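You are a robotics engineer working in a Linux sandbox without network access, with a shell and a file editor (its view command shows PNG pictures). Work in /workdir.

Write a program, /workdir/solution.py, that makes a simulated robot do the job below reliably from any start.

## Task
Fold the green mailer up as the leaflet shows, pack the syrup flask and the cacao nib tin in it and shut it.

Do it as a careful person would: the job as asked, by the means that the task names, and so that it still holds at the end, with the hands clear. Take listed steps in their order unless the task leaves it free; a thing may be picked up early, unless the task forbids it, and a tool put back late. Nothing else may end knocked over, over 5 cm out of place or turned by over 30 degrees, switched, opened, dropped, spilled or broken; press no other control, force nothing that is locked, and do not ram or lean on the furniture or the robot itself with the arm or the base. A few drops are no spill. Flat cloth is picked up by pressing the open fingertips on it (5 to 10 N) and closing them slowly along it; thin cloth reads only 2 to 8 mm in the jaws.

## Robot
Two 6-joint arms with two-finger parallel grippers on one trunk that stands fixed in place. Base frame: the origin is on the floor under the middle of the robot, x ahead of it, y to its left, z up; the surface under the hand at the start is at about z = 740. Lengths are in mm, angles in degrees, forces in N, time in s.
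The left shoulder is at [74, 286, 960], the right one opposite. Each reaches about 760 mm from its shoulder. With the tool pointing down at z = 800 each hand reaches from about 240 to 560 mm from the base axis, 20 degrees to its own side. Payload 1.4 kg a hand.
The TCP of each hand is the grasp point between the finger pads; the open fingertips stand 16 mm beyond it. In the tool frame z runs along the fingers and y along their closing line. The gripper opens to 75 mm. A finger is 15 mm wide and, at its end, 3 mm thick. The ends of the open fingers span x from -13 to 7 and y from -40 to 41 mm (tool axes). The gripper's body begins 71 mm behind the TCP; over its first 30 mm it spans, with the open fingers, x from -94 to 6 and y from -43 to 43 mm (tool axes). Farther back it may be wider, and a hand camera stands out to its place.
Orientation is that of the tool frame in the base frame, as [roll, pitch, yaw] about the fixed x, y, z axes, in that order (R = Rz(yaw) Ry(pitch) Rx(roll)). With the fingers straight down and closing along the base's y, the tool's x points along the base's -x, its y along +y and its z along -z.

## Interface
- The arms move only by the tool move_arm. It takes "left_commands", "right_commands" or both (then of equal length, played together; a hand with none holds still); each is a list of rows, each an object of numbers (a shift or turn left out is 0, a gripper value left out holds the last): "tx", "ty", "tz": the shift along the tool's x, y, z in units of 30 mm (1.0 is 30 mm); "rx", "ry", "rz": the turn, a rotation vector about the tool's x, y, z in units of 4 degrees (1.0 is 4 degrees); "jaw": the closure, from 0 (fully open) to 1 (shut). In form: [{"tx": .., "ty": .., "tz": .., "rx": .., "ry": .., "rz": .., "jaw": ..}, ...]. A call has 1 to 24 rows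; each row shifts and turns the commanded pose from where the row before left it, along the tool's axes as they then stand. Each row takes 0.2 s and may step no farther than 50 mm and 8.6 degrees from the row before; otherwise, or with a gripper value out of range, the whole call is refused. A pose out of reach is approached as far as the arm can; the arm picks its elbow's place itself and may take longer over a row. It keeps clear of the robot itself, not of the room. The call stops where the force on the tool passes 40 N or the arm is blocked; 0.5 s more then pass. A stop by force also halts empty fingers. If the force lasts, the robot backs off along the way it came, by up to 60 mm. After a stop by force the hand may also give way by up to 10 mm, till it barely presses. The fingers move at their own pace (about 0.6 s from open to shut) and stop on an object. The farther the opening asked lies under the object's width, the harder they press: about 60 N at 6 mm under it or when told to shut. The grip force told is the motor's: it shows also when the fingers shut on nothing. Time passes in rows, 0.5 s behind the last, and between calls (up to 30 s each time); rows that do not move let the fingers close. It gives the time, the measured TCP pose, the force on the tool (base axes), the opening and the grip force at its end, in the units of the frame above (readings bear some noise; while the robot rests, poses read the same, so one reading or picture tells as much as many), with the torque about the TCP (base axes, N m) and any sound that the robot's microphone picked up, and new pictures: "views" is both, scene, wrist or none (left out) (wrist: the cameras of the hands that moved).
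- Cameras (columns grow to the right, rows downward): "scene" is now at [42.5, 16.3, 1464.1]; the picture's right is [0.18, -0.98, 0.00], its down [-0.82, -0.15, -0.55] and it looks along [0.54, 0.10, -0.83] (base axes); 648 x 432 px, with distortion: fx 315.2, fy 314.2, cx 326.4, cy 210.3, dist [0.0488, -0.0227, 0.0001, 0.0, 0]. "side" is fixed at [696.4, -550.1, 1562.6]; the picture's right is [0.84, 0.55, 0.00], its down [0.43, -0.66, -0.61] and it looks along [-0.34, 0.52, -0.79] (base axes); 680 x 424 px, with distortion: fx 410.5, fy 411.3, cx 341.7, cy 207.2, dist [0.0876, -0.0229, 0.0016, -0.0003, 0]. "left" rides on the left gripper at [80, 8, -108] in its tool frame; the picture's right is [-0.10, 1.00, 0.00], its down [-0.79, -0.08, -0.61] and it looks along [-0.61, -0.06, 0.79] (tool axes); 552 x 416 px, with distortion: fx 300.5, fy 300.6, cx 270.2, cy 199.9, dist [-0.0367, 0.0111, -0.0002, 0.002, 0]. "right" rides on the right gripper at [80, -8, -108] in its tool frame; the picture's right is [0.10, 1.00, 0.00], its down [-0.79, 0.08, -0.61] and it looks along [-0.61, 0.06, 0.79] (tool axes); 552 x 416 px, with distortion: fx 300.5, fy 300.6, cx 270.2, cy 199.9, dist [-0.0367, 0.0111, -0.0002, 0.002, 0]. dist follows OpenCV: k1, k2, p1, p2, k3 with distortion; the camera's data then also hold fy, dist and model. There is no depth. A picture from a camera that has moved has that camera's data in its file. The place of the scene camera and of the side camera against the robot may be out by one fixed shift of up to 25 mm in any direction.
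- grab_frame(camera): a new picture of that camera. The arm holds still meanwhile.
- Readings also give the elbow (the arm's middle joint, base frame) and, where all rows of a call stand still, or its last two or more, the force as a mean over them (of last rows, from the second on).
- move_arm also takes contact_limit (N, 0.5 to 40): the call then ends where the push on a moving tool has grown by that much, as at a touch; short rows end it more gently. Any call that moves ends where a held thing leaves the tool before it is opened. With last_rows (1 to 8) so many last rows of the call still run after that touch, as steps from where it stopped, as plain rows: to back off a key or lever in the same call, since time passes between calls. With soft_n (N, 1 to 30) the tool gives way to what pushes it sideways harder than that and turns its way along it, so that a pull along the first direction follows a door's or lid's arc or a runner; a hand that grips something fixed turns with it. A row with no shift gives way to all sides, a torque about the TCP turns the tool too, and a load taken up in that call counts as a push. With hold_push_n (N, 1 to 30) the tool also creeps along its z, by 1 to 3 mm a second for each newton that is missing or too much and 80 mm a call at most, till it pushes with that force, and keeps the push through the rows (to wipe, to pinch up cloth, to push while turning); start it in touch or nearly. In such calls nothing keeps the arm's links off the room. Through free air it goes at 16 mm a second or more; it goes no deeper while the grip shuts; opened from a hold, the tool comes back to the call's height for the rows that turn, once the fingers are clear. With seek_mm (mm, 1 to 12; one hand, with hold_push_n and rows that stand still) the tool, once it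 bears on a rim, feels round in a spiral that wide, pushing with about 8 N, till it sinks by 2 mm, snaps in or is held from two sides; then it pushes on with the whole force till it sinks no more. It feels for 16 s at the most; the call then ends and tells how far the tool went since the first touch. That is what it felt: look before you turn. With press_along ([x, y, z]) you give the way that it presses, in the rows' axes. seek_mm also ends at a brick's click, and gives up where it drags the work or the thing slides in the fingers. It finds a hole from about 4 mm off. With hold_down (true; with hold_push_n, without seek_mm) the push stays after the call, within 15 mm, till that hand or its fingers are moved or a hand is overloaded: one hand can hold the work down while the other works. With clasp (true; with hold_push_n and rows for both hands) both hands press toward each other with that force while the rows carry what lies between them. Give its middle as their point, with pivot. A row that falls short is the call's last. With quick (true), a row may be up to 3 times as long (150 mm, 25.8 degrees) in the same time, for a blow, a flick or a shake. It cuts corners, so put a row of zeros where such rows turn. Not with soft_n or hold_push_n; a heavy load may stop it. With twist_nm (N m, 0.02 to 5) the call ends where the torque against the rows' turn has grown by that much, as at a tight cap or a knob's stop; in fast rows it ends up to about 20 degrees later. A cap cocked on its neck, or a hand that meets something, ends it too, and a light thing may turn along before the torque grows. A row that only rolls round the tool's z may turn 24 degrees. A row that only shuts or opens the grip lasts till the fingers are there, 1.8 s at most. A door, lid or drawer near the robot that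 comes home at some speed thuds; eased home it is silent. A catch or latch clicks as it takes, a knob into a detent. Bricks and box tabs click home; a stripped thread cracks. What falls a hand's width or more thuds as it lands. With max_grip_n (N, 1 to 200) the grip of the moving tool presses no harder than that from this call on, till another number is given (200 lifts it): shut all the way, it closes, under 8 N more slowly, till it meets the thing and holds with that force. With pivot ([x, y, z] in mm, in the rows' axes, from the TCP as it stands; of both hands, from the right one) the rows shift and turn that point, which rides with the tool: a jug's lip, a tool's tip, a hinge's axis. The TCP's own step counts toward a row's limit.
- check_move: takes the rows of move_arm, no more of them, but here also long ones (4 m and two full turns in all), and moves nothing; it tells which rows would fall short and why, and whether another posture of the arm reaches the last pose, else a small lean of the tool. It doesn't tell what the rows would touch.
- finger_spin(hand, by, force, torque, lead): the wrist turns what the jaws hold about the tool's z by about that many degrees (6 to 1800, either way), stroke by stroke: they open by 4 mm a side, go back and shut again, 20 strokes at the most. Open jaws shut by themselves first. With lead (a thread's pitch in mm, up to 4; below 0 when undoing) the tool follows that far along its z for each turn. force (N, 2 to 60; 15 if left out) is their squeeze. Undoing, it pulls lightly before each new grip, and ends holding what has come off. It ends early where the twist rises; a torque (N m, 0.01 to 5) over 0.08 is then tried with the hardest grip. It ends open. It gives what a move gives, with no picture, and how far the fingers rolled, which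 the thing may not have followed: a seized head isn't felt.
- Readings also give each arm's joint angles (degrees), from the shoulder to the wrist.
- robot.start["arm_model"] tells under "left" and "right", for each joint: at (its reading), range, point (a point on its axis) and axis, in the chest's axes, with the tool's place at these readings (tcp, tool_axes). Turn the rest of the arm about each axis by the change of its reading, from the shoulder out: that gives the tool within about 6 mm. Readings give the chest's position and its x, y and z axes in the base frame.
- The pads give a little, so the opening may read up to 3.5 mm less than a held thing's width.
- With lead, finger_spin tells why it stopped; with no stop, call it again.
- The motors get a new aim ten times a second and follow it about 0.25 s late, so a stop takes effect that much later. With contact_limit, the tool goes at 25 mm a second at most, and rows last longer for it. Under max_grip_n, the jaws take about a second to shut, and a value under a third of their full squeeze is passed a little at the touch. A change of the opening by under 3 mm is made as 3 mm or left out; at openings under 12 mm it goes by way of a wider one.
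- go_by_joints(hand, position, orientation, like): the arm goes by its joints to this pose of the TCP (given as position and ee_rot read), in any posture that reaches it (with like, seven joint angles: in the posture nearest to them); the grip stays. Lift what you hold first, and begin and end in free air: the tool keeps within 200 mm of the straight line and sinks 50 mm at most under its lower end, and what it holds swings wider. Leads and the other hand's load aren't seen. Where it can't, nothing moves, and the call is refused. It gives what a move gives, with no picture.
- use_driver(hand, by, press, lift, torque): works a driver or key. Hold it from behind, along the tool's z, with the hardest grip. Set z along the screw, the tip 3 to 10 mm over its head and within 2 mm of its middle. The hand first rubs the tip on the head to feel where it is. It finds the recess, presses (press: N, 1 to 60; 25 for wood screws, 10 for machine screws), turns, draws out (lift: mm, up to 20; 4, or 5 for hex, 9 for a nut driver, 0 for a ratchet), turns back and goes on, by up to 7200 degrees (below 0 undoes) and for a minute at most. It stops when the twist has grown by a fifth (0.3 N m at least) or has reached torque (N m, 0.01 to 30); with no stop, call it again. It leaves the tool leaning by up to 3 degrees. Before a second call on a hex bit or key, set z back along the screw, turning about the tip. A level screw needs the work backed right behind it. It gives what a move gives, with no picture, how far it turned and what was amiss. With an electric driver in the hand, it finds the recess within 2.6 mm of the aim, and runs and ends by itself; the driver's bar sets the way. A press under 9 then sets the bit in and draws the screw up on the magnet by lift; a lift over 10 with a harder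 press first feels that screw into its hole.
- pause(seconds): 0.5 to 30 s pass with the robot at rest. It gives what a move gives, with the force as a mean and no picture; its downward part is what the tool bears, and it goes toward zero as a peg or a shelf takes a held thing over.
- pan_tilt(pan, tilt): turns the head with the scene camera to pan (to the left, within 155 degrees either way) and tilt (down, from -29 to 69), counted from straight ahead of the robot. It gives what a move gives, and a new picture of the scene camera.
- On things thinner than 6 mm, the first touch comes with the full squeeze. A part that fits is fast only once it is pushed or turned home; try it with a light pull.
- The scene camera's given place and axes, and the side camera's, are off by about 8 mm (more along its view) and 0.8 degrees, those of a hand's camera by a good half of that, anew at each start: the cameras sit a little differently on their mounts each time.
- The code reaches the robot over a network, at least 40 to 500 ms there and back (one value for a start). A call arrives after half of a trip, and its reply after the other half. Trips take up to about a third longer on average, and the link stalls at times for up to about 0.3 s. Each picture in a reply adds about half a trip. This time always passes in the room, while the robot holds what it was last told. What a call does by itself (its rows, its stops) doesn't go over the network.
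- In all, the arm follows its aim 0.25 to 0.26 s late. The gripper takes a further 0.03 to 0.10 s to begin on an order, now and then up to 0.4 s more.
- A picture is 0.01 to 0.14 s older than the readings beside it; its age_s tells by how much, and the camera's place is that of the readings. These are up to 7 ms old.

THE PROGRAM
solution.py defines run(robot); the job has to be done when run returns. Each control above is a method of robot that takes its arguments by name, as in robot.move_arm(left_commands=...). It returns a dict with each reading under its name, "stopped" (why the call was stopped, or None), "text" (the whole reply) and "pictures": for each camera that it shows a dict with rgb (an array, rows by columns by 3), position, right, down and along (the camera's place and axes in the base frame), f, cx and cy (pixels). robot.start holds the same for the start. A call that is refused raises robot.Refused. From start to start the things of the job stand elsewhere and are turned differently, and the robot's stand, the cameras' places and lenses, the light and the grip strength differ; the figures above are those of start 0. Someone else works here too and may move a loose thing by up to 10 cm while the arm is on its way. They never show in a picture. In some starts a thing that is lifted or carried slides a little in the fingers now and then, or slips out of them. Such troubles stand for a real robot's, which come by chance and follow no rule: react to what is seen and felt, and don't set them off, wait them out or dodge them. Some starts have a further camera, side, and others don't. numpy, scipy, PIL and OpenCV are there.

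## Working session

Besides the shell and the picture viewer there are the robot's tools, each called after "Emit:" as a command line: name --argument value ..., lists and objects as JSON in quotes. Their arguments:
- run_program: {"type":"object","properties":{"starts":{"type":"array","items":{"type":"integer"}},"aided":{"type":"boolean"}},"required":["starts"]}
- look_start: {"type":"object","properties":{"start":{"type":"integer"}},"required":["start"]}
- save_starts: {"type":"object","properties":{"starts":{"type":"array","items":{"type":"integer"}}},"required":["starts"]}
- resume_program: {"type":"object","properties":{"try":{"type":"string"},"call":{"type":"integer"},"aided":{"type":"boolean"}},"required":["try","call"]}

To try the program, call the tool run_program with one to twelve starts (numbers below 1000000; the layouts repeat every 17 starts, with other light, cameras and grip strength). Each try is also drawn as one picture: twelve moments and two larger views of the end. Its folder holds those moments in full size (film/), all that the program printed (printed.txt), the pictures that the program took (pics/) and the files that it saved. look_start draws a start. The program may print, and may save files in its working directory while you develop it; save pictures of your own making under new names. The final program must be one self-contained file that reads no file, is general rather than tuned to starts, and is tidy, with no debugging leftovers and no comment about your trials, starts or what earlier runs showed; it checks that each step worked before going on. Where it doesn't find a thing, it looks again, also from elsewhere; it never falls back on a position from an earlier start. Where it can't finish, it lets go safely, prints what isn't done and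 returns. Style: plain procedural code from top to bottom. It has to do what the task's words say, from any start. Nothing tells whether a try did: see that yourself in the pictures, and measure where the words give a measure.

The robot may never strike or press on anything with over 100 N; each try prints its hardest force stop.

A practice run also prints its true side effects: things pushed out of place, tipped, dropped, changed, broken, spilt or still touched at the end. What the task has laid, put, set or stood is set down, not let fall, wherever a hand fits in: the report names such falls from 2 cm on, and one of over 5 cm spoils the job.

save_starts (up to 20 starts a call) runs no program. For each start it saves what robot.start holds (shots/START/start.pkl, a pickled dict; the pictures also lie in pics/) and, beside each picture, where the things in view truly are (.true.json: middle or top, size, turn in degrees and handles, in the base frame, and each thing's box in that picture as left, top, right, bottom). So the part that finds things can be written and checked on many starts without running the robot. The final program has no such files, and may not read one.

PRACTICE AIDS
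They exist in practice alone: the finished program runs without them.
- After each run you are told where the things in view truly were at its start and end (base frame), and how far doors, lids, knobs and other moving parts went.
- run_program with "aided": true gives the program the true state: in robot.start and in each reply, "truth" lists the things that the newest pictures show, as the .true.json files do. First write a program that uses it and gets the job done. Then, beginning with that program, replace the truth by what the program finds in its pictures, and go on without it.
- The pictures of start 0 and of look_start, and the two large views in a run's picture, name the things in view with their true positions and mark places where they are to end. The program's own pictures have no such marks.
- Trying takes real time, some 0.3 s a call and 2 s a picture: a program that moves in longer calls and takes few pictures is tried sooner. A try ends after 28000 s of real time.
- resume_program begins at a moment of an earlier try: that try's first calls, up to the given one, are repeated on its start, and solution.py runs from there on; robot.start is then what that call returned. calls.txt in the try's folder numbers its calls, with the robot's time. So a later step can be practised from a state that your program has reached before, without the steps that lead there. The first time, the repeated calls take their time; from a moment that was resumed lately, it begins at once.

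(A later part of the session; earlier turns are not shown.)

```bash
        slide_item(name, place)


def straighten(x, slack_x, slack_y, slack_turn):
    """Slide the mailer by its side walls, which still lie flat, to squarely before the robot."""
    goal = vec(x, 0, -90)
    for _ in range(4):
        park(*HANDS)
        survey()
        if (abs(S['place'] - goal) < [slack_x, slack_y, slack_turn]).all():
            return True
        frames = [box_frame(p) for p in np.linspace(S['place'], goal, 4)]
        drag({h: [p + R @ vec(-side(h) * 150, 0, CARD) for p, R in frames] for h in HANDS})


# ---------------------------------------------------------------- front and back wall

def pad(hand, lean, roll=0, yaw=0):
    """A finger's flat side toward the mailer's middle, the hand leaning out to its own side."""
    s = side(hand)
    return rot(2, s * yaw) @ rot(1, -s * lean) @ rot(0, roll) @ ori(hand)


def finger(R, way, gap, x=0):
    """The tip of the finger that lies toward a direction."""
    return x, np.sign(R[:, 1] @ vec(*way)) * gap / 2, 0


def tilted(point, y, yaw, angle):
    """The mailer's pose when it is tipped back about its line y, whose middle is at a point."""
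    R = rot(2, yaw) @ rot(0, -angle)
    return vec(*point) - R @ vec(0, y, 0), R


def pinch(hand, goal, **options):
    go(hand, goal, gap=0, rest=3, max_grip_n=200, **options)
    if not .8 < opening(hand) < 5:
        raise Setback('the ' + hand + ' hand missed the card')


def scoop(hand):
    """Get a fingertip under the flat side wall: lift its edge by friction, which leaves it ajar, then slide in."""
    s = -side(hand)

    def edge(lean, x, z, inward=0, up=0):
        R = pad(hand, lean, 5, 10)
        return at((s * x, -5, z), R, (-s * inward, 0, up), finger(R, (s, 0, -.5), 40, 5))

    go(hand, edge(12, 245, 110), edge(12, 245, 50), gap=40)
    go(hand, edge(12, 243, 14), edge(12, 243, 0, 0, -2.5), step=20)
    z = local(here(hand))[0][2]
    go(hand, edge(12, 236, z, 2, -2.5), edge(12, 236, z, 3.5, -2.5), edge(12, 236, z, 3), edge(12, 235, z + 16, 3, 1),
       step=4)
    go(hand, edge(12, 235, z + 16), edge(12, 250, z + 18), edge(30, 246, z + 10), edge(30, 244, z + 1, 0, -2.5),
       step=12)
    go(hand, edge(30, 236, z + 1, 3.5, -2.5), edge(55, 235, z + 2, 3.5, -2), edge(55, 215, z + 2, 2.5, -1), step=5)


def lift_blank():
    """The right hand takes the blank by a side wall and stands it up, and the left takes its front wall."""
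    def weight(z, push=0):
        return at((0, 0, z), ori('left', 90, 25), (0, 0, -push))

    def lining(share):
        return panel('right lining', {'right wall': 9 - 4 * share, 'right top': 9 - 9 * share,
                                      'right lining': 9 - 9 * share})

    go('left', weight(110), weight(40), gap=66)
    go('left', weight(8), weight(5, 14), step=20)
    scoop('right')
    edge = compose(S['box'], compose(lining(0), (vec(206, 10, CARD / 2), rot(2, -30) @ ori('right', 0, 90))))
    go('right', spot(edge, point=finger(edge[1], (0, 0, -1), 40)), step=10)
    pinch('right', spot(edge), step=7)
    grip = compose(invert(compose(S['box'], lining(0))), tip('right'))
    start, yaw = compose(S['box'], (vec(0, 297.3, 0), DOWN))[0], S['place'][2]
    poses = [tilted(start + (vec(545, 0, TABLE) - start) * f, 297.3, yaw + (-100 - yaw) * f, angle)
             for angle, f in ((8, 0), (16, 0), (24, .2), (32, .5), (40, .8), (48, 1))]
    go('left', weight(8), weight(150), wall_spot(poses[-1], -100, 10), gap=75)
    S['box'] = poses[-1]  # dev
    go('right', *[spot(compose(compose(pose, lining(min(1, .3 * k))), grip)) for k, pose in enumerate(poses, 1)],
       step=25, holding=True)
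    go('left', wall_spot(poses[-1], 12, 10), step=20)
    pinch('left', wall_spot(poses[-1], 12, 10))
    held = S['aim']['right']
    go('right', held, gap=40, rest=2)
    go('right', shifted(held, -70 * held.R[:, 2]), spot((vec(280, -380, 940), DOWN)))


def wall_spot(pose, depth, lean):
    """Where the left hand pinches the front wall, with its tips so far past the wall's crease."""
    return spot(compose(pose, (vec(-35, depth - 56.5, CARD / 2), rot(0, 90) @ ori('left', 90, lean))))


def about(held, line, push, moment):
    """The same grip, pressing a crease (a point of it and its direction) on the table and bending it."""
    return spot((line[0], held.R), (0, 0, -push), held.R.T @ (line[0] - held.p), -moment * line[1])


def fold_back_wall():
    """With the lid on the table, the base is tipped over it, well past upright as the card springs back."""
    def hang(angle, push=0, moment=0, x=BACK_X, y=0, z=0, yaw=BACK_YAW):
        pose = tilted((x, y, TABLE + z), 56.5, yaw, angle)
        S['box'] = pose; S['folds'] = {'back': angle - np.degrees(np.arcsin(z / 241))}  # dev
        return about(wall_spot(pose, 1, 10), (pose[0] + pose[1] @ [-35, 56.5, 0], pose[1][:, 0]), push, moment)

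    go('left', hang(55, 1, 100, 370, 8, 150, -96), hang(62, 1, 150, 375, 0, 100, -70), hang(70, 2, 200, z=55),
       step=25, holding=True)
    go('left', hang(80, 3, 300, z=20), hang(90, 9, 380), hang(136, 12, 570), step=15, holding=True)
    go('left', hang(90, 7, 240), hang(56, 1), step=15, holding=True)
    go('left', hang(56), gap=10, rest=1)


def fold_front_wall():
    """The hand takes the front wall short of its crease, lays the base down and bends the wall over it."""
    def bend(point, yaw, tilt, angle, push, moment):
        pose = tilted(point, -56.5, yaw, tilt)
        S['box'] = pose; S['folds'] = {'back': 55, 'front': angle - tilt}  # dev
        held = wall_spot(compose(pose, panel('front', {'front': angle - tilt})), -32, 25)
        return about(held, (point + pose[1] @ [-35, 0, CARD / 2], pose[1][:, 0]), push, moment)

    def crease(tilt):
        p, R = tilted((BACK_X, 0, TABLE), 56.5, BACK_YAW, tilt)
        return p - 56.5 * R[:, 1]

    held = wall_spot(tilted((BACK_X, 0, TABLE), 56.5, BACK_YAW, 56), -32, 25)
    go('left', held, step=15)
    pinch('left', held)
    low = vec(FRONT_X, 0, TABLE)
    go('left', bend(crease(35), BACK_YAW, 35, 62, 1, 110), bend((crease(12) + low) / 2 + [0, 0, 12], FRONT_YAW, 12, 72, 2, 250),
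       bend(low, FRONT_YAW, 0, 85, 6, 360), step=20, holding=True)
    go('left', bend(low, FRONT_YAW, 0, 136, 9, 570), step=15, holding=True)
    go('left', bend(low, FRONT_YAW, 0, 90, 4, 240), bend(low, FRONT_YAW, 0, 80, 2, 170),
       bend(vec(319, 0, TABLE), -90, 0, 80, 2, 170), step=20, holding=True)
    held = slack(S['aim']['left'])
    go('left', held, gap=75, rest=2)
    go('left', shifted(held, [0, 0, 70]))


BACK_X, BACK_YAW, FRONT_X, FRONT_YAW = 378, -42, 358, -50


def raise_end_walls():
    if not straighten(min(360, S['limit'] - 300), 16, 25, 5):
        return False
    lift_blank()
    fold_back_wall()
    fold_front_wall()
    set_place((368, 5, -90))
    S['folds'] = {'front': 71, 'back': 56}
    park(*HANDS)
    folds = survey('front', 'back')
    return folds['front'] > 52 and folds['back'] > 42


# ---------------------------------------------------------------- ears and side walls

ENDS = {'back': 1, 'front': -1}


def holder(hand, z, push=0):
    """Two fingertips on the base, near the hand's own side."""
    s, R = side(hand), ori(hand, 0, HOLD[1], HOLD[2])
    return at((-s * (HOLD[0] + z * HOLD[1] / 150), -3 - z * .15, z), R, (0, 0, -push), finger(R, (-s, 0, -.5), 30))


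HOLD = 42, 15, 16


def hold(hand):
    go(hand, holder(hand, 150), holder(hand, 40), gap=30)
    go(hand, holder(hand, 8), holder(hand, 3, 18), step=15)
    if local(here(hand))[0][2] > 16:
        raise Setback('the ' + hand + ' hand did not get down to the base')


def unhold(hand):
    go(hand, holder(hand, 8), holder(hand, 150))


def sweep_ear(hand, end):
    """Shut fingers push an ear in from outside and nearly flat against its wall, so that it stays square."""
    s, t, name = -side(hand), ENDS[end], f'{hand} {end} ear'
    R = rot(2, -s * 14) @ ori(hand, -66, 43) if t > 0 else rot(2, s * 6) @ ori(hand, -82, 43)
    wall, ear = S['folds'][end], S['folds'].get(name, 0)

    def on_ear(angle, push):
        folds = {name: angle, end: np.interp(angle, [0, 20, 50, 115], [wall + 5, wall / 2 + 46, wall / 2 + 50, 60])}
        if ear > 45:
            folds[end] = 60
        S['folds'].update(folds)  # dev
        return at(on(name, folds, (s * 124, t * 83, -3)), R, push * panel(name, folds)[1][:, 2])

    if ear > 45:
        go(hand, at((s * 170, t * 40, 80), R), at((s * 125, t * 45, 42), R), gap=0)
        go(hand, on_ear(80, 1), step=12)
    else:
        go(hand, at((s * 190, t * 60, 90), R), at((s * 185, t * 95, 60), R), at((s * 165, t * 103, 27), R),
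           at((s * 126, t * 103, 27), R), gap=0)
        go(hand, on_ear(0, 1), on_ear(20, 2.4), on_ear(45, 2.4), on_ear(70, 2.4), on_ear(95, 2.3), step=12)
    near(hand, on_ear(115, 2.2), on_ear(140, 2), on_ear(162, 2), step=12, mask=(1, 1, 0), tolerance=5, tries=1)
    go(hand, on_ear(125, 1), on_ear(90, 0), at((s * 140, t * 40, 45), R), at((s * 200, t * 20, 80), R), step=20)
    S['folds'].update({name: 80, end: 55})


def fold_ears(hand):
    ears = [f'{hand} {end} ear' for end in ENDS]
    survey(*ENDS, scan=ears)
    hold(other(hand))
    for _ in range(3):
        for end, ear in zip(ENDS, ears):
            if S['folds'][ear] < 70:
                sweep_ear(hand, end)
        folds = survey(*ENDS, scan=ears)
        if min(folds[ear] for ear in ears) >= 70:
            break
    unhold(other(hand))
    park(*HANDS)
    return min(folds[ear] for ear in ears) > 62


def on_door(hand, angle, r, lean, push):
    """The lower fingertip under a side wall that stands at an angle."""
    s, c, n = -side(hand), np.cos(np.radians(angle)), np.sin(np.radians(angle))
    R = rot(0, angle / 10) @ pad(hand, lean)
    S['folds'][hand + ' wall'] = angle  # dev
    return at((s * (93.2 + r * c + 1.4 * n), -5, 1.4 + r * n - 1.4 * c), R, (-s * push * n, 0, push * c),
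              finger(R, (s, 0, -.5), 75, 5))


def raise_door(hand, *further):
    """Swing a side wall up while its lining is still straight."""
    if S['folds'].get(hand + ' wall', 0) < 20:
        scoop(hand)
    else:
        go(hand, at((-side(hand) * 260, -14, 110), pad(hand, 45)), wrapping(hand, 66, 245, 30, gap=20), gap=20)
    go(hand, on_door(hand, 20, 85, 60, 1), step=12, gap=75, gradual=True)
    near(hand, on_door(hand, 35, 72, 60, 2), *(on_door(hand, *k) for k in further), step=12, mask=(1, 0, 0),
         tolerance=4, tries=2)


def crease_right_wall():
    """Bend the right wall far over, so that it stands high enough to clear the ears when the end walls rise."""
    survey(*ENDS, scan=['right wall'])
    hold('left')
    raise_door('right', (60, 64, 55, 2.5), (90, 62, 40, 2.5), (122, 62, 30, 3.8))
    go('right', *(on_door('right', *k) for k in ((90, 64, 40, 2), (60, 68, 50, 0), (45, 76, 55, 0), (45, 175, 55, 0))),
       step=20)
    S['folds'].update({'right wall': 62, 'back': 46, 'front': 55})
    unhold('left')
    park(*HANDS)
    return survey(*ENDS, 'right front ear', 'right back ear', scan=['right wall'])['right wall'] > 52


def draw_wall(end):
    """The edge of a finger presses on a left ear's top and draws it inward, which lifts its wall."""
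    t, R = ENDS[end], ori('left', -90, 47)
    y = np.clip(abs(on('left ' + end + ' ear', S['folds'], (-138, t * 111, 0))[1]), 46, 64)

    def on_top(y, z, down=0, inward=0):
        return at((-74, t * y, z), R, (0, -t * inward, -down), finger(R, (0, t, 0), 24, -5))

    go('left', on_top(y, 100), gap=24)
    go('left', on_top(y, 78), on_top(y, 70, 4), step=8)
    S['folds'][end] = 80  # dev
    go('left', on_top(42, 68, 5, .5), on_top(26, 66, 5, .5), step=8)
    S['folds'][end] = 68
    go('left', *(shifted(here('left'), [0, 0, z]) for z in (8, 34)), step=12)


def rail(hand, x, z, down=0, inward=0, y=0, yaw=-90):
    """The slanted edges of the fingers laid level across a side of the mailer."""
    s = -side(hand)
    return at((s * x, y, z), ori(hand, yaw, 47), (-s * inward, 0, -down), (-5, 0, 0))


def close_end_walls():
    """Both left fingers press on the tops of the left ears and shut, which stands both end walls up."""
    go('left', rail('left', 72, 98), gap=75)
    bias = near('left', rail('left', 72, 82), tolerance=2, tries=2, mask=(0, 1, 0))
    go('left', shifted(rail('left', 72, 74), bias), shifted(rail('left', 72, 68, 8), bias), step=6)
    S['folds'].update(front=85, back=85)
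    go('left', shifted(rail('left', 72, 66, 12), bias), step=1.5, gap=50, gradual=True)
    go('left', shifted(rail('left', 72, 62, 15), bias), step=1.5, gap=30, gradual=True)


def wrapping(hand, lean, x, z, inward=0, down=0, gap=58):
    s, R = -side(hand), rot(0, 20) @ pad(hand, lean)
    return at((s * x, -14, z), R, (-s * inward, 0, -down), finger(R, (s, 0, -.5), gap))


def astride(hand, z, down=0, x=90):
    return at((-side(hand) * x, -8, z), rot(0, 19) @ pad(hand, 0), (0, 0, -down))


def wall_names(hand):
    return [hand + part for part in (' wall', ' top', ' lining')]


def wrap(hand):
    """One finger stands the side wall up while the other rolls its lining over the ears; then they squeeze it."""
    G = lambda *f: S['folds'].update(zip(wall_names(hand), f), **{hand + ' front ear': 90, hand + ' back ear': 90})  # dev
    G(85, 0, 0)  # dev
    go(hand, wrapping(hand, 66, 170, 40), wrapping(hand, 62, 125, 50, 1), step=15, gap=58, gradual=True)
    G(90, 45, 10)  # dev
    near(hand, wrapping(hand, 52, 99, 54, 2.5, 1.5), step=12, mask=(1, 0, 1))
    G(90, 97, 25)  # dev
    go(hand, wrapping(hand, 25, 98, 56, 2, 3), wrapping(hand, 0, 98, 55, 0, 4), step=12)
    G(90, 90, 68)  # dev
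    go(hand, wrapping(hand, 0, 97, 35, 0, 4, 46), wrapping(hand, 0, 96, 13, 0, 3, 35), step=6, gap=35, gradual=True)
    near(hand, wrapping(hand, 0, 96, 13, 0, 1, 35), mask=(0, 1, 1), tries=2)
    held = slack(shifted(S['aim'][hand], 5 * side(hand) * S['box'][1][:, 0]))._replace(point=np.zeros(3))
    S['folds'].update(dict.fromkeys(wall_names(hand) + [hand + ' front ear', hand + ' back ear'], 90))
    go(hand, held, gap=0, gradual=True, step=4, max_grip_n=200, rest=4)


def lock(hand):
    """Squeezed, the tabs are over their slots: the fingers slide the lining down, then press the wall's top home."""
    held = S['aim'][hand]
    for _ in range(2):
        if opening(hand) > 10.5:
            go(hand, held, gap=0, rest=6)
    held = held._replace(push=vec(0, 0, -18, 0, 0, 0))
    go(hand, held, step=8)
    for grip in (13, 9, 6):
        go(hand, held, gap=0, max_grip_n=grip, rest=4)
    go(hand, astride(hand, 15), gap=30, max_grip_n=200, rest=2)
    go(hand, astride(hand, 110), at((-side(hand) * 150, -10, 130), ori(hand, -30, 35)))
    if sum(survey(scan=wall_names(hand))[name] for name in wall_names(hand)) < 245:
        return
    S['folds'].update(dict.fromkeys(wall_names(hand), 90))
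    go(hand, rail(hand, 66, 100, y=-3, yaw=-86), gap=0)
    go(hand, rail(hand, 66, 78, y=-3, yaw=-86), rail(hand, 66, 72, 24, y=-3, yaw=-86), step=8, rest=1)
    go(hand, rail(hand, 66, 76, y=-3, yaw=-86), rail(hand, 66, 100, y=-3, yaw=-86),
       at((-side(hand) * 150, -10, 130), ori(hand, -30, 35)))


def roll_wall(hand):
    """Roll a side wall over and lock it, till both its tabs have clicked."""
    clicks = S['clicks']
    for _ in range(3):
        if sum(S['folds'].get(name, 0) for name in wall_names(hand)) > 245:
            go(hand, astride(hand, 110), astride(hand, 13), gap=36)
            go(hand, astride(hand, 13), gap=0, max_grip_n=200, rest=4)
        else:
            go(hand, wrapping(hand, 55, 250, 110, gap=20), wrapping(hand, 66, 235, 32, gap=20), gap=20)
            wrap(hand)
        lock(hand)
        if S['clicks'] >= clicks + 2:
            break
    return sum(survey(scan=wall_names(hand))[name] for name in wall_names(hand)) > 245


def close_right_wall():
    survey(*ENDS, 'left front ear', 'left back ear', *wall_names('right'))
    hold('right')
    go('left', rail('left', 120, 125, yaw=-60))
    for _ in range(3):
        for end in ENDS:
            if S['folds'][end] < 63:
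                draw_wall(end)
        close_end_walls()
        folds = survey(*ENDS, scan=ENDS)
        if min(folds['front'], folds['back']) > 79:
            break
        go('left', slack(S['aim']['left']), rail('left', 72, 100), step=12)
        survey(*ENDS, 'left front ear', 'left back ear')
    else:
        raise Setback('the end walls do not stand up')
    unhold('right')
    go('right', wrapping('right', 20, 130, 175), wrapping('right', 45, 215, 165))
    done = roll_wall('right')
    S['folds'].update(dict.fromkeys(wall_names('right'), 90))
    go('left', rail('left', 72, 62, 6, 2), rail('left', 56, 64, 4, 2), step=6)
    go('left', rail('left', 60, 100), rail('left', 150, 130, yaw=-40))
    park(*HANDS)
    return done


def close_left_wall():
    survey(*ENDS, 'left front ear', 'left back ear', scan=wall_names('left'))
    go('right', astride('right', 120), astride('right', 36), gap=44)
    go('right', astride('right', 36), gap=0, max_grip_n=200, rest=3)
    go('right', astride('right', 36, 12))
    for _ in range(3):
        if S['folds']['left wall'] > 28:
            break
        raise_door('left', (60, 64, 60, 2.5), (85, 60, 58, 2.5))
        go('left', *(on_door('left', *k) for k in ((60, 66, 58, 1), (40, 76, 60, 0), (35, 175, 60, 0))), step=20)
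        survey(scan=['left wall'])
    done = S['folds']['left wall'] > 28 and roll_wall('left')
    go('right', astride('right', 36), gap=44, rest=2)
    go('right', astride('right', 125))
    park(*HANDS)
    if done:
        S['folds'].update(dict.fromkeys([*ENDS, *wall_names('left')], 90))
    return done


# ---------------------------------------------------------------- packing

def in_mailer(name):
    """Whether an item's colour shows inside the mailer."""
    view = scene_view()
    inside = np.zeros(view.green.shape, np.uint8)
    cv2.fillConvexPoly(inside, np.int32(block(view, vec(165, 105, 50), S['place'])), 1)
    seen = cv2.findNonZero(cv2.morphologyEx(item_mask(view, name) & inside, cv2.MORPH_OPEN, np.ones((2, 2), np.uint8)))
    return seen is not None and len(seen) > .1 * cv2.contourArea(block(view, ITEMS[name], S['place']))


def pick(name):
    """Take an item across its width; gives the hand."""
    place = locate(name)
    hand = hand_for(place)
    if norm(from_shoulder(hand, place)) > 460 or abs(local(box_frame(place))[0][0]) < 230:
        slide_item(name, place)
        place = locate(name)

    def over(z):
        p = vec(*place[:2], TABLE + z)
        turns = [rot(2, place[2] + k) @ ori(hand, 90, 15) for k in (0, 180)]
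        return spot((p, min(turns, key=lambda R: abs(ik(hand, (vec(*p[:2], TABLE), R))[0][5] + 20))))

    go(hand, *swing(hand, over(110)), over(55), gap=75)
    seen = find_item(wrist_view(hand), name)
    if seen is None or norm(seen[:2] - place[:2]) > 20:
        raise Setback('the ' + name + ' is not where it was')
    place = vec(*(seen[:2] + place[:2]) / 2, place[2])
    near(hand, over(35), over(8), step=15, tolerance=2)
    go(hand, S['aim'][hand], gap=0, max_grip_n=25, rest=5)
    if not 46 < opening(hand) < 57:
        raise Setback('the ' + name + ' is not in the fingers')
    return hand, here(hand).p[2] - TABLE


def pack(name):
    survey()
    if name in S['packed'] and in_mailer(name):
        return True
    hand, height = pick(name)
    floor = CARD + sum(ITEMS[below][2] for below in S['packed'] if below != name)

    def inside(z, down=0, x=0):
        return at((-side(hand) * x, 5 - z * .14, height + floor + z + 3), ori(hand, 90, 15, 8), (0, 0, -down))

    S['packed'] = list(dict.fromkeys(S['packed'] + [name]))
    go(hand, shifted(S['aim'][hand], [0, 0, 100]), holding=True)
    go(hand, *swing(hand, inside(105 - floor, 0, 200)), holding=True)
    survey()
    go(hand, inside(100 - floor, 0, 100), inside(100 - floor), holding=True)
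    bias = near(hand, inside(15), tolerance=2, step=20, holding=True)
    go(hand, shifted(inside(-1, 2), bias), step=8, holding=True)
    go(hand, slack(S['aim'][hand]), gap=60, rest=3)
    go(hand, inside(100 - floor), inside(130 - floor, 0, 215))
    park(hand)
    return in_mailer(name)


# ---------------------------------------------------------------- the lid

WINGS = 'left wing', 'right wing'


def crease_wings():
    """Both hands pinch the wings and bend them forward, in turn far past square."""
    def on_wing(hand, angle, out=0):
        grip = vec(-side(hand) * (118 + out), 183.6 + out * .7, CARD / 2), rot(0, -90) @ ori(hand, 90, 52)
        S['folds'][hand + ' wing'] = angle  # dev
        return at(*compose(panel(hand + ' wing', {'back': 90, hand + ' wing': angle}), grip))

    angles = {h: S['folds'][h + ' wing'] for h in HANDS}
    go_both(lambda h: swing(h, on_wing(h, angles[h], 54)), gap=50)
    go_both(lambda h: on_wing(h, angles[h]), step=20)
    go_both(lambda h: on_wing(h, angles[h]), gap=0, max_grip_n=200, rest=2)
    if not all(.8 < opening(h) < 5 for h in HANDS):
        raise Setback('a wing is not in the fingers')
    set_place((385, 0, -90))
    for turns in (((25, 25), (50, 45), (82, 45), (116, 45)), ((85, 52), (60, 60), (60, 88), (60, 116)),
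                  ((60, 88), (60, 60))):
        go_both(lambda h: [on_wing(h, pair[HANDS.index(h)]) for pair in turns], step=15)
    go_both(lambda h: on_wing(h, 60), gap=30, rest=1)
    go_both(lambda h: on_wing(h, 60, 44))
    S['folds'].update(dict.fromkeys(WINGS, 60))


def squeeze_wings():
    """Astride the lid, the fingers press both wings flat against it, from where they spring back to square."""
    def astride_lid(hand, x, front, gap, inward=0):
        s = -side(hand)
        p, R = compose(panel('lid', {'back': 90}), (vec(s * x, 187.6, front), rot(0, -90) @ ori(hand, 90, 65)))
        return at(p, R, (-s * inward, 0, 0), finger(R, (0, -1, 0), gap))

    def path(*stops):
        return lambda h: [astride_lid(h, *stop) for stop in stops]

    go_both(lambda h: swing(h, astride_lid(h, 170, 70, 54)) + [astride_lid(h, 150, 38, 54)], gap=54)
    go_both(path((112, 38, 54)), step=15)
    S['folds'].update(dict.fromkeys(WINGS, 100))  # dev
    go_both(path((96, 41, 54, 2), (74, 42, 54, 4)), step=8)
    S['folds'].update(dict.fromkeys(WINGS, 172))  # dev
    go_both(path((54, 33, 40, 3), (45, 21, 24, 1.5), (41, 5, 6)), step=5, gap=0, gradual=True, max_grip_n=200, rest=2)
    S['folds'].update(dict.fromkeys(WINGS, 93))
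    go_both(path((48, 25, 28), (80, 42, 54)), step=10, gap=54, gradual=True)
    go_both(path((170, 40, 54)))


def fold_wings():
    folds = survey(scan=WINGS)
    if min(folds[name] for name in WINGS) < 50:
        crease_wings()
        folds = survey(scan=WINGS)
    for _ in range(2):
        if 50 <= min(folds[name] for name in WINGS) < 88:
            squeeze_wings()
            folds = survey(scan=WINGS)
    park(*HANDS)
    return min(folds[name] for name in WINGS) > 85


def crease_tuck():
    """The hand pinches the tuck flap and bends it forward, tipping the mailer back to have room for the turn."""
    def on_tuck(tilt, angle, out=0, back=0, down=0, moment=0):
        folds, tip_back = {'back': 90, 'lid': tilt / 10, 'tuck': angle}, rot(0, -tilt)
        grip = vec(40 + out / 2, 269.3 + out, CARD / 2), rot(0, -90) @ ori('right', 90, 28)
        pose = compose((vec(0, 58, 0) - tip_back @ [0, 58, 0], tip_back), compose(panel('tuck', folds), grip))
        S['folds'].update(folds)  # dev
        return at(*pose, (0, back, -down), twist=(moment, 0, 0))

    angle = np.clip(survey(scan=['tuck'])['tuck'], 0, 60)
    go('right', *swing('right', on_tuck(0, angle, 55)), gap=50)
    go('right', on_tuck(0, angle), step=20)
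    pinch('right', on_tuck(0, angle))
    go('right', on_tuck(12, max(20, angle), 0, .2, 5, 90), on_tuck(25, 60, 0, -.6, 4.5, 200),
       on_tuck(35, 95, 0, -.6, 4.5, 290), on_tuck(42, 119, 0, -1, 4.5, 350), step=15)
    go('right', on_tuck(32, 95, 0, -1, 3, 200), on_tuck(15, 72, 0, -.3, 3, 80), on_tuck(0, 58, 0, 0, 2), step=15)
    go('right', on_tuck(0, 58), gap=40, rest=1)
    go('right', on_tuck(0, 58, 45), shifted(on_tuck(0, 58, 45), 130 * S['box'][1][:, 0]))
    S['folds'].update(tuck=60, lid=0)
    return survey(scan=['tuck'])['tuck'] > 48


def shut_lid():
    """One finger bends the tuck flap under, the other bears on the lid; so held, the flap is led in behind the
    front wall, and the lid is pressed home."""
    def on_flap(lid, tuck, turn, gap, back=0, down=0, lean=55, r=42):
        folds, R = {'back': 90, 'lid': lid, 'tuck': tuck}, rot(0, turn) @ ori('right', 90, lean)
        S['folds'].update(folds)  # dev
        return at(on('tuck', folds, (-3, 235.3 + r, 0)), R, (0, back, -down), finger(R, (0, -1, 0), gap, 5))

    over, axes = shifted(on_flap(0, 60, -20, 68, r=50), [0, 0, 14]), S['box'][1]
    go('right', on_flap(2, 57, 10, 68)._replace(p=over.p + axes @ [45, -20, 35]), shifted(over, axes @ [10, 0, 15]),
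       over, gap=68)
    go('right', on_flap(1, 62, -22, 68, -.3, .8, r=50), on_flap(7, 88, -24, 68, .4, 2.4, r=44), step=8)
    near('right', on_flap(7, 113, -26, 68, .8, 3.8), step=8, mask=(0, 0, 1), tolerance=2.5)
    near('right', on_flap(8, 115, -26, 46, 0, 3), step=8, gap=46, gradual=True, rest=1, mask=(0, 0, 1), tolerance=2.5)
    track('right', *(on_flap(lid, 116, lid - 35, 46, -1.2, 3, 55 - lid / 4) for lid in (20, 32, 44, 54, 63)), step=10)
    p, R = local(tip('right'))
    rear = p + R @ finger(R, (0, 1, 0), 46, 5)

    def on_lid(gap, turn, y, z, down):
        Q = rot(0, turn) @ ori('right', 90, 42)
        return at((rear[0], rear[1] + y, z), Q, (0, -.8, -down), finger(Q, (0, 1, 0), gap, 5))

    S['folds'].update(lid=70, tuck=103)  # dev
    go('right', on_lid(53, 14, -1, rear[2] - 3, 4.5), step=6, gap=53, gradual=True)
    go('right', on_lid(66, -8, -3, rear[2] - 8, 4.5), step=6, gap=66, gradual=True)
    S['folds'].update(lid=90, tuck=90)
    go('right', on_lid(66, -12, -7, 79, 5), on_lid(66, -12, -8, 69, 12), step=8)
    go('right', on_lid(66, -12, -8, 76, 0), on_lid(66, -5, -8, 150, 0))
    park('right')
    return survey(scan=['lid', 'tuck'])['lid'] > 82


# ---------------------------------------------------------------- the job

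def withdraw():
    """Open the fingers, draw the hands back along them and take them out of the way."""
    for h in HANDS:
        try:
            rest_at_reading(h)
            held = spot(tip(h))
            S['aim'][h] = held
            if held.p[2] < 900 or abs(held.p[1]) < 300:
                go(h, held, gap=min(75, opening(h) + 20), max_grip_n=200, rest=2)
                back = shifted(held, vec(0, 0, 15) - 60 * held.R[:, 2] * [.5, 1, 1])
                go(h, back, shifted(back, [0, 0, max(0, 890 - back.p[2])]), step=20)
            go(h, *swing(h, spot((vec(290, 340 * side(h), 935), DOWN))))
        except Setback:
            continue


def attempt(step, *arguments):
    """Try a step till its own check says that it is done."""
    for _ in range(3):
        try:
            if step(*arguments):
                return True
        except Setback as setback:
            S['why'] = str(setback)
            withdraw()
    return False


STEPS = [('finding the mailer', measure_arms),
         ('making room round the flask', clear_item, 'syrup flask'),
         ('making room round the tin', clear_item, 'cacao nib tin'),
         ('raising the front and back wall', raise_end_walls),
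         ('setting the mailer straight', straighten, 368, 14, 20, 4),
         ('folding the left ears in', fold_ears, 'left'),
         ('folding the right ears in', fold_ears, 'right'),
         ('creasing the right wall', crease_right_wall),
         ('rolling the right wall over', close_right_wall),
         ('rolling the left wall over', close_left_wall),
         ('packing the flask', pack, 'syrup flask'),
         ('packing the tin', pack, 'cacao nib tin'),
         ('folding the wings', fold_wings),
         ('folding the tuck flap', crease_tuck),
         ('shutting the lid', shut_lid)]


def run(robot):
    begin(robot)
    S.update(folds={}, packed=[], why='')
    S['mount'] = {h: compose(invert(reading(h)), camera_pose(robot.start['pictures'][h])) for h in HANDS}
    for k, (_, step, *arguments) in enumerate(STEPS):
        if not attempt(step, *arguments):
            withdraw()
            print('Not done:', ', '.join(what for what, *_ in STEPS[k:]) + '.', S['why'])
            return
    print('The mailer is folded, packed and shut.')
E
```

```text
(no output)
```

```bash
cd /workdir && ls && wc -l arms.py cams.py mailer.py eyes.py job.py && cat arms.py
```

```text
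L.py
__pycache__
arms.py
box.py
cal.pkl
cam.py
cams.py
core.py
crop.py
dev.py
dr.sh
dry.py
drydir
e1.py
e10.py
e11.py
e12.py
e13.py
e14.py
e15.py
e16.py
e17.py
e18.py
e19.py
e2.py
e20.py
e3.py
e4.py
e5.py
e6.py
e7.py
e8.py
e9.py
eyes.py
fitk.py
geo.py
job.py
last.sh
lib0.py
mailer.py
mk.sh
model.py
mont.py
obs.py
old
pics
runs
search.py
shots
solution.py
start0
steps.py
t.py
t2.py
truth.py
v
vis0.py
vt.py
x.py
  297 arms.py
  147 cams.py
   66 mailer.py
  170 eyes.py
  782 job.py
 1462 total
import re
from collections import namedtuple

import cv2
import numpy as np
from scipy.optimize import least_squares, minimize
from scipy.spatial.transform import Rotation

HANDS = ('left', 'right')
TABLE = 740.0
CARD = 2.8
S = {}


class Setback(Exception):
    """A step did not go as meant."""


# ---------------------------------------------------------------- geometry

def vec(*a):
    return np.array(a, float)


def norm(v):
    return float(np.linalg.norm(v))


def unit(v):
    return np.asarray(v, float) / norm(v)


def rv(v):
    return cv2.Rodrigues(np.radians(np.asarray(v, float)))[0]


def rlog(R):
    return Rotation.from_matrix(R).as_rotvec(degrees=True)


def rot(axis, angle):
    a = np.radians(np.asarray(angle, float))
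    i, j = (axis + 1) % 3, (axis + 2) % 3
    R = np.zeros(a.shape + (3, 3))
    R[..., axis, axis] = 1
    R[..., i, i] = R[..., j, j] = np.cos(a)
    R[..., j, i] = np.sin(a)
    R[..., i, j] = -np.sin(a)
    return R


def frame(z, x):
    z = unit(z)
    x = unit(np.asarray(x, float) - z * (z @ x))
    return np.column_stack([x, np.cross(z, x), z])


def compose(a, b):
    return a[0] + a[1] @ b[0], a[1] @ b[1]


def invert(a):
    return -a[1].T @ a[0], a[1].T


def blend(a, b, f):
    return a[0] + (b[0] - a[0]) * f, a[1] @ rv(rlog(a[1].T @ b[1]) * f)


# ---------------------------------------------------------------- arms

DOWN = frame([0, 0, -1], vec(-1, 0, 0))
TIP = vec(44, 0, 182.3)
LIMITS = np.array([[-148, 173], [-88, 118], [2, 175], [-88, 88], [2, 178], [-118, 118]], float)
STIFFNESS = vec(80, 80, 80, 10, 10, 10)
# place and turn of a working point of the hand, the force and moment (N, N mm) that it exerts there,
# and that point from the fingertips
Spot = namedtuple('Spot', 'p R push point')
# joint offsets, sag per N m, shift of the arm's foot, shift and turn of its camera
ARM_MEAN = vec(0, 0, 0, 0, 0, 0, 0, .05, .3, .7, .5, 0, 0, 0, 0, 0, 0, 0, 0, 0, 0)
ARM_SPREAD = vec(1, 1, 2, 3, 3, 3, .01, .15, .3, .8, .8, .01, 7, 4, 3, 5, 5, 5, .4, .4, .4)


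def side(hand):
    return 1 if hand == 'left' else -1


def other(hand):
    return 'right' if hand == 'left' else 'left'


def spot(pose, push=(0, 0, 0), point=(0, 0, 0), twist=(0, 0, 0)):
    return Spot(vec(*pose[0]), pose[1], vec(*push, *twist), vec(*point))


def chain(hand, q):
    """Fingertip poses, joint places and joint axes for rows of joint angles."""
    s = side(hand)
    q = np.atleast_2d(q)
    links = [[60, 300 * s, 960], [20, 0, 0], [0, 0, 264], [-60, 0, 245], [0, 0, -74], [0, 0, 0]]
    signs = vec(-s, 1, 1, 1, s, s)
    angles = (q - [0, 0, 0, 180, 90, 0]) * signs
    p, R, places, axes = np.zeros((len(q), 3)), np.tile(np.eye(3), (len(q), 1, 1)), [], []
    for k, axis in enumerate((2, 1, 1, 1, 0, 2)):
        p = p + R @ vec(*links[k])
        R = R @ rot(axis, angles[:, k])
        places.append(p)
        axes.append(R[:, :, axis] * signs[k])
    R = R @ DOWN
    return p + R @ TIP, R, np.stack(places, 1), np.stack(axes, 1)


def ik(hand, pose):
    """Joint angles for a fingertip pose, and their margin to the limits."""
    s = side(hand)
    w = pose[0] - pose[1] @ TIP - [60, s * 300, 960]
    heading = np.degrees(np.arctan2(w[1], w[0]))
    M = rot(2, -heading) @ pose[1] @ DOWN.T
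    pitch = np.arctan2(M[0, 2], M[2, 2])
    swing = np.degrees(np.arcsin(np.clip(-M[1, 2], -1, 1)))
    roll = np.degrees(np.arctan2(M[1, 0], M[1, 1]))
    r, z = np.hypot(w[0], w[1]) - 20 + 74 * np.sin(pitch), w[2] + 74 * np.cos(pitch)
    fore, d = np.hypot(60, 245), np.hypot(r, z)
    bend = np.arccos(np.clip((d * d - 264 ** 2 - fore ** 2) / (528 * fore), -1, 1))
    upper = np.degrees(np.arctan2(r, z) - np.arctan2(fore * np.sin(bend), 264 + fore * np.cos(bend)))
    elbow = np.degrees(bend + np.arctan2(60, 245))
    q = vec(-s * heading, upper, elbow, np.degrees(pitch) + 180 - upper - elbow, 90 + s * swing, s * roll)
    return q, min((q - LIMITS[:, 0]).min(), (LIMITS[:, 1] - q).min(), (264 + fore - d) / 2)


def true_poses(hand, q, x):
    """Where the fingertips really are at the joint readings q, given the arm's errors x."""
    _, R, O, A = chain(hand, q)
    load = np.zeros((len(O), 6))
    masses = [(1.2, (O[:, 1] + O[:, 2]) / 2, 2), (1.0, (O[:, 2] + O[:, 3]) / 2, 3),
              (.45, .3 * O[:, 3] + .7 * O[:, 4], 4), (1.1, O[:, 4] + R @ vec(5, 0, 55), 6)]
    for mass, place, k in masses:
        load[:, :k] += (np.cross(place[:, None] - O, [0, 0, -.00981 * mass]) * A).sum(-1)[:, :k]
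    p, R, _, _ = chain(hand, q + x[:6] + x[6:12] * load)
    return p + x[12:15], R


def corrected(hand, pose, bend=0):
    """The true pose at a pose as read; bend is a further turn of the joints."""
    q = ik(hand, pose)[0]
    p0, R0, _, _ = chain(hand, q)
    p, R = true_poses(hand, q + bend, S['arm'][hand])
    return pose[0] + p[0] - p0[0], R[0] @ R0[0].T @ pose[1]


def commanded(hand, goal):
    """What to command so that the soft arm gets to a spot and pushes there as the spot says."""
    pose = goal.p - goal.R @ goal.point, goal.R
    guess = pose[0], rv(rlog(pose[1]))
    for _ in range(4):
        p, R = corrected(hand, guess)
        guess = guess[0] + pose[0] - p, guess[1] @ rv(rlog(R.T @ pose[1]))
    q = ik(hand, guess)[0]
    p0, R0, O, A = chain(hand, q)
    torque = ((np.cross(goal.p - O[0], goal.push[:3]) + goal.push[3:]) * A[0]).sum(1) / 1000
    p, R, _, _ = chain(hand, q + torque * (np.degrees(1 / STIFFNESS) + S['arm'][hand][6:12]))
    return guess[0] + p[0] - p0[0], R[0] @ R0[0].T @ guess[1]


def reading(hand, reply=None):
    reply = reply or S['reply']
    R = Rotation.from_euler('xyz', reply[hand + '_ee_rot'], degrees=True).as_matrix()
    return vec(*reply[hand + '_position']) + 16 * R[:, 2], R


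def tip(hand):
    """The true pose of the fingertips, with what the load bends beyond the motors."""
    pose = reading(hand)
    torque = STIFFNESS * np.radians(ik(hand, pose)[0] - ik(hand, S['command'][hand])[0])
    return corrected(hand, pose, torque * S['arm'][hand][6:12])


def here(hand):
    """The spot where the hand's working point is."""
    p, R = tip(hand)
    point = S['aim'][hand].point
    return Spot(p + R @ point, R, np.zeros(6), point)


def opening(hand):
    return S['reply'][hand + '_opening']


def rest_at_reading(hand):
    S['command'][hand] = reading(hand)
    S['aim'][hand] = here(hand)


def begin(robot):
    S.update(robot=robot, reply=robot.start, arm={h: ARM_MEAN.copy() for h in HANDS}, command={}, clicks=0)
    S['aim'] = {h: Spot(None, None, None, np.zeros(3)) for h in HANDS}
    for h in HANDS:
        rest_at_reading(h)


def between(a, b, f):
    return Spot(*blend(a, b, f), a.push + (b.push - a.push) * f, a.point + (b.point - a.point) * f)


def rows_for(hand, spots):
    rows, (p, R) = [], S['command'][hand]
    for goal in spots:
        q, Q = commanded(hand, goal)
        step = np.r_[R.T @ (q - 16 * Q[:, 2] - p + 16 * R[:, 2]) / 30, rlog(R.T @ Q) / 4]
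        rows.append(dict(zip(('tx', 'ty', 'tz', 'rx', 'ry', 'rz'), step.tolist())))
        p, R = q, Q
    return rows, (p, R)


def move(paths, step=35.0, gap=None, gradual=False, rest=0, holding=False, **options):
    """Take one hand or both through lists of spots, in step, and set the fingers' gap on the way."""
    paths = {h: [S['aim'][h]] + (path if isinstance(path, list) else [path]) for h, path in paths.items()}
    legs = max(len(path) for path in paths.values())
    spots = {h: [] for h in paths}
    for k in range(1, legs):
        ends = {h: (path + path[-1:] * legs)[k - 1:k + 1] for h, path in paths.items()}
        n = 1
        for h, (a, b) in ends.items():
            c, d = commanded(h, a), commanded(h, b)
            n = max(n, norm(b.p - a.p) / step, norm(d[0] - c[0]) / max(step, 15), norm(rlog(c[1].T @ d[1])) / 7)
        for h, (a, b) in ends.items():
            spots[h] += [between(a, b, f) for f in np.linspace(0, 1, int(np.ceil(n)) + 1)[1:]]
    spots = {h: path + path[-1:] * rest for h, path in spots.items()}
    count = max(len(path) for path in spots.values())
    began = {h: opening(h) for h in spots}
    for first in range(0, count, 24):
        arguments = {k: v for k, v in options.items() if k != 'views' or first + 24 >= count}
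        for h, path in spots.items():
            rows, S['command'][h] = rows_for(h, path[first:first + 24])
            width = gap.get(h) if isinstance(gap, dict) else gap
            if width is not None:
                for k, row in enumerate(rows, first + 1):
                    share = min(1, k / (count - rest)) if gradual else 1
                    row['jaw'] = float(np.clip(1 - (began[h] + (width - began[h]) * share) / 75, 0, 1))
            arguments[h + '_commands'], S['aim'][h] = rows, path[first:first + 24][-1]
        S['reply'] = reply = S['robot'].move_arm(**arguments)
        S['clicks'] += str(reply.get('heard')).count('click')
        if reply['stopped'] or 'as far as the arm can' in reply['text']:
            for h in paths:
                rest_at_reading(h)
            lost = re.search(r'row (\d+).*left the tool', reply['stopped'] or '')
            if holding or not lost:
                raise Setback(reply['stopped'] or 'a place is out of reach')
            return move({h: path[first + int(lost[1]) - 1:] for h, path in spots.items()}, 40, gap, gradual, **options)


def go(hand, *path, **options):
    move({hand: list(path)}, **options)


def go_both(path_of, **options):
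    move({h: path_of(h) for h in HANDS}, **options)


def shifted(goal, by):
    return goal._replace(p=goal.p + by)


def slack(goal):
    return goal._replace(push=np.zeros(6))


def lag(hand, goal, mask=(1, 1, 1)):
    """What the hand lacks of a spot along those of the mailer's axes that the mask names."""
    return S['box'][1] @ (S['box'][1].T @ (goal.p - here(hand).p) * mask)


def near(hand, *path, tolerance=3, tries=3, mask=(1, 1, 1), **options):
    """Go along a path, then shift the command by what the hand still lacks; gives that shift."""
    go(hand, *path, **options)
    bias = np.zeros(3)
    for _ in range(tries):
        if norm(lag(hand, path[-1], mask)) < tolerance:
            break
        bias = bias + lag(hand, path[-1], mask)
        go(hand, shifted(path[-1], bias), holding=options.get('holding', False))
    return bias


def track(hand, *path, **options):
    """Go leg by leg, shifting the command by the lag of the legs before."""
    bias = np.zeros(3)
    for goal in path:
        go(hand, shifted(goal, bias), **options)
        bias = np.clip(bias + .8 * lag(hand, goal), -30, 30)


def swing(hand, goal):
    """A way to a spot along which the joints turn evenly."""
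    a, b = (ik(hand, (g.p - g.R @ g.point, g.R))[0] for g in (S['aim'][hand], goal))
    legs = int(abs(a - b).max() / 25) + 1
    return [spot(pose) for pose in zip(*chain(hand, np.linspace(a, b, legs + 1))[:2])][1:-1] + [goal]
```

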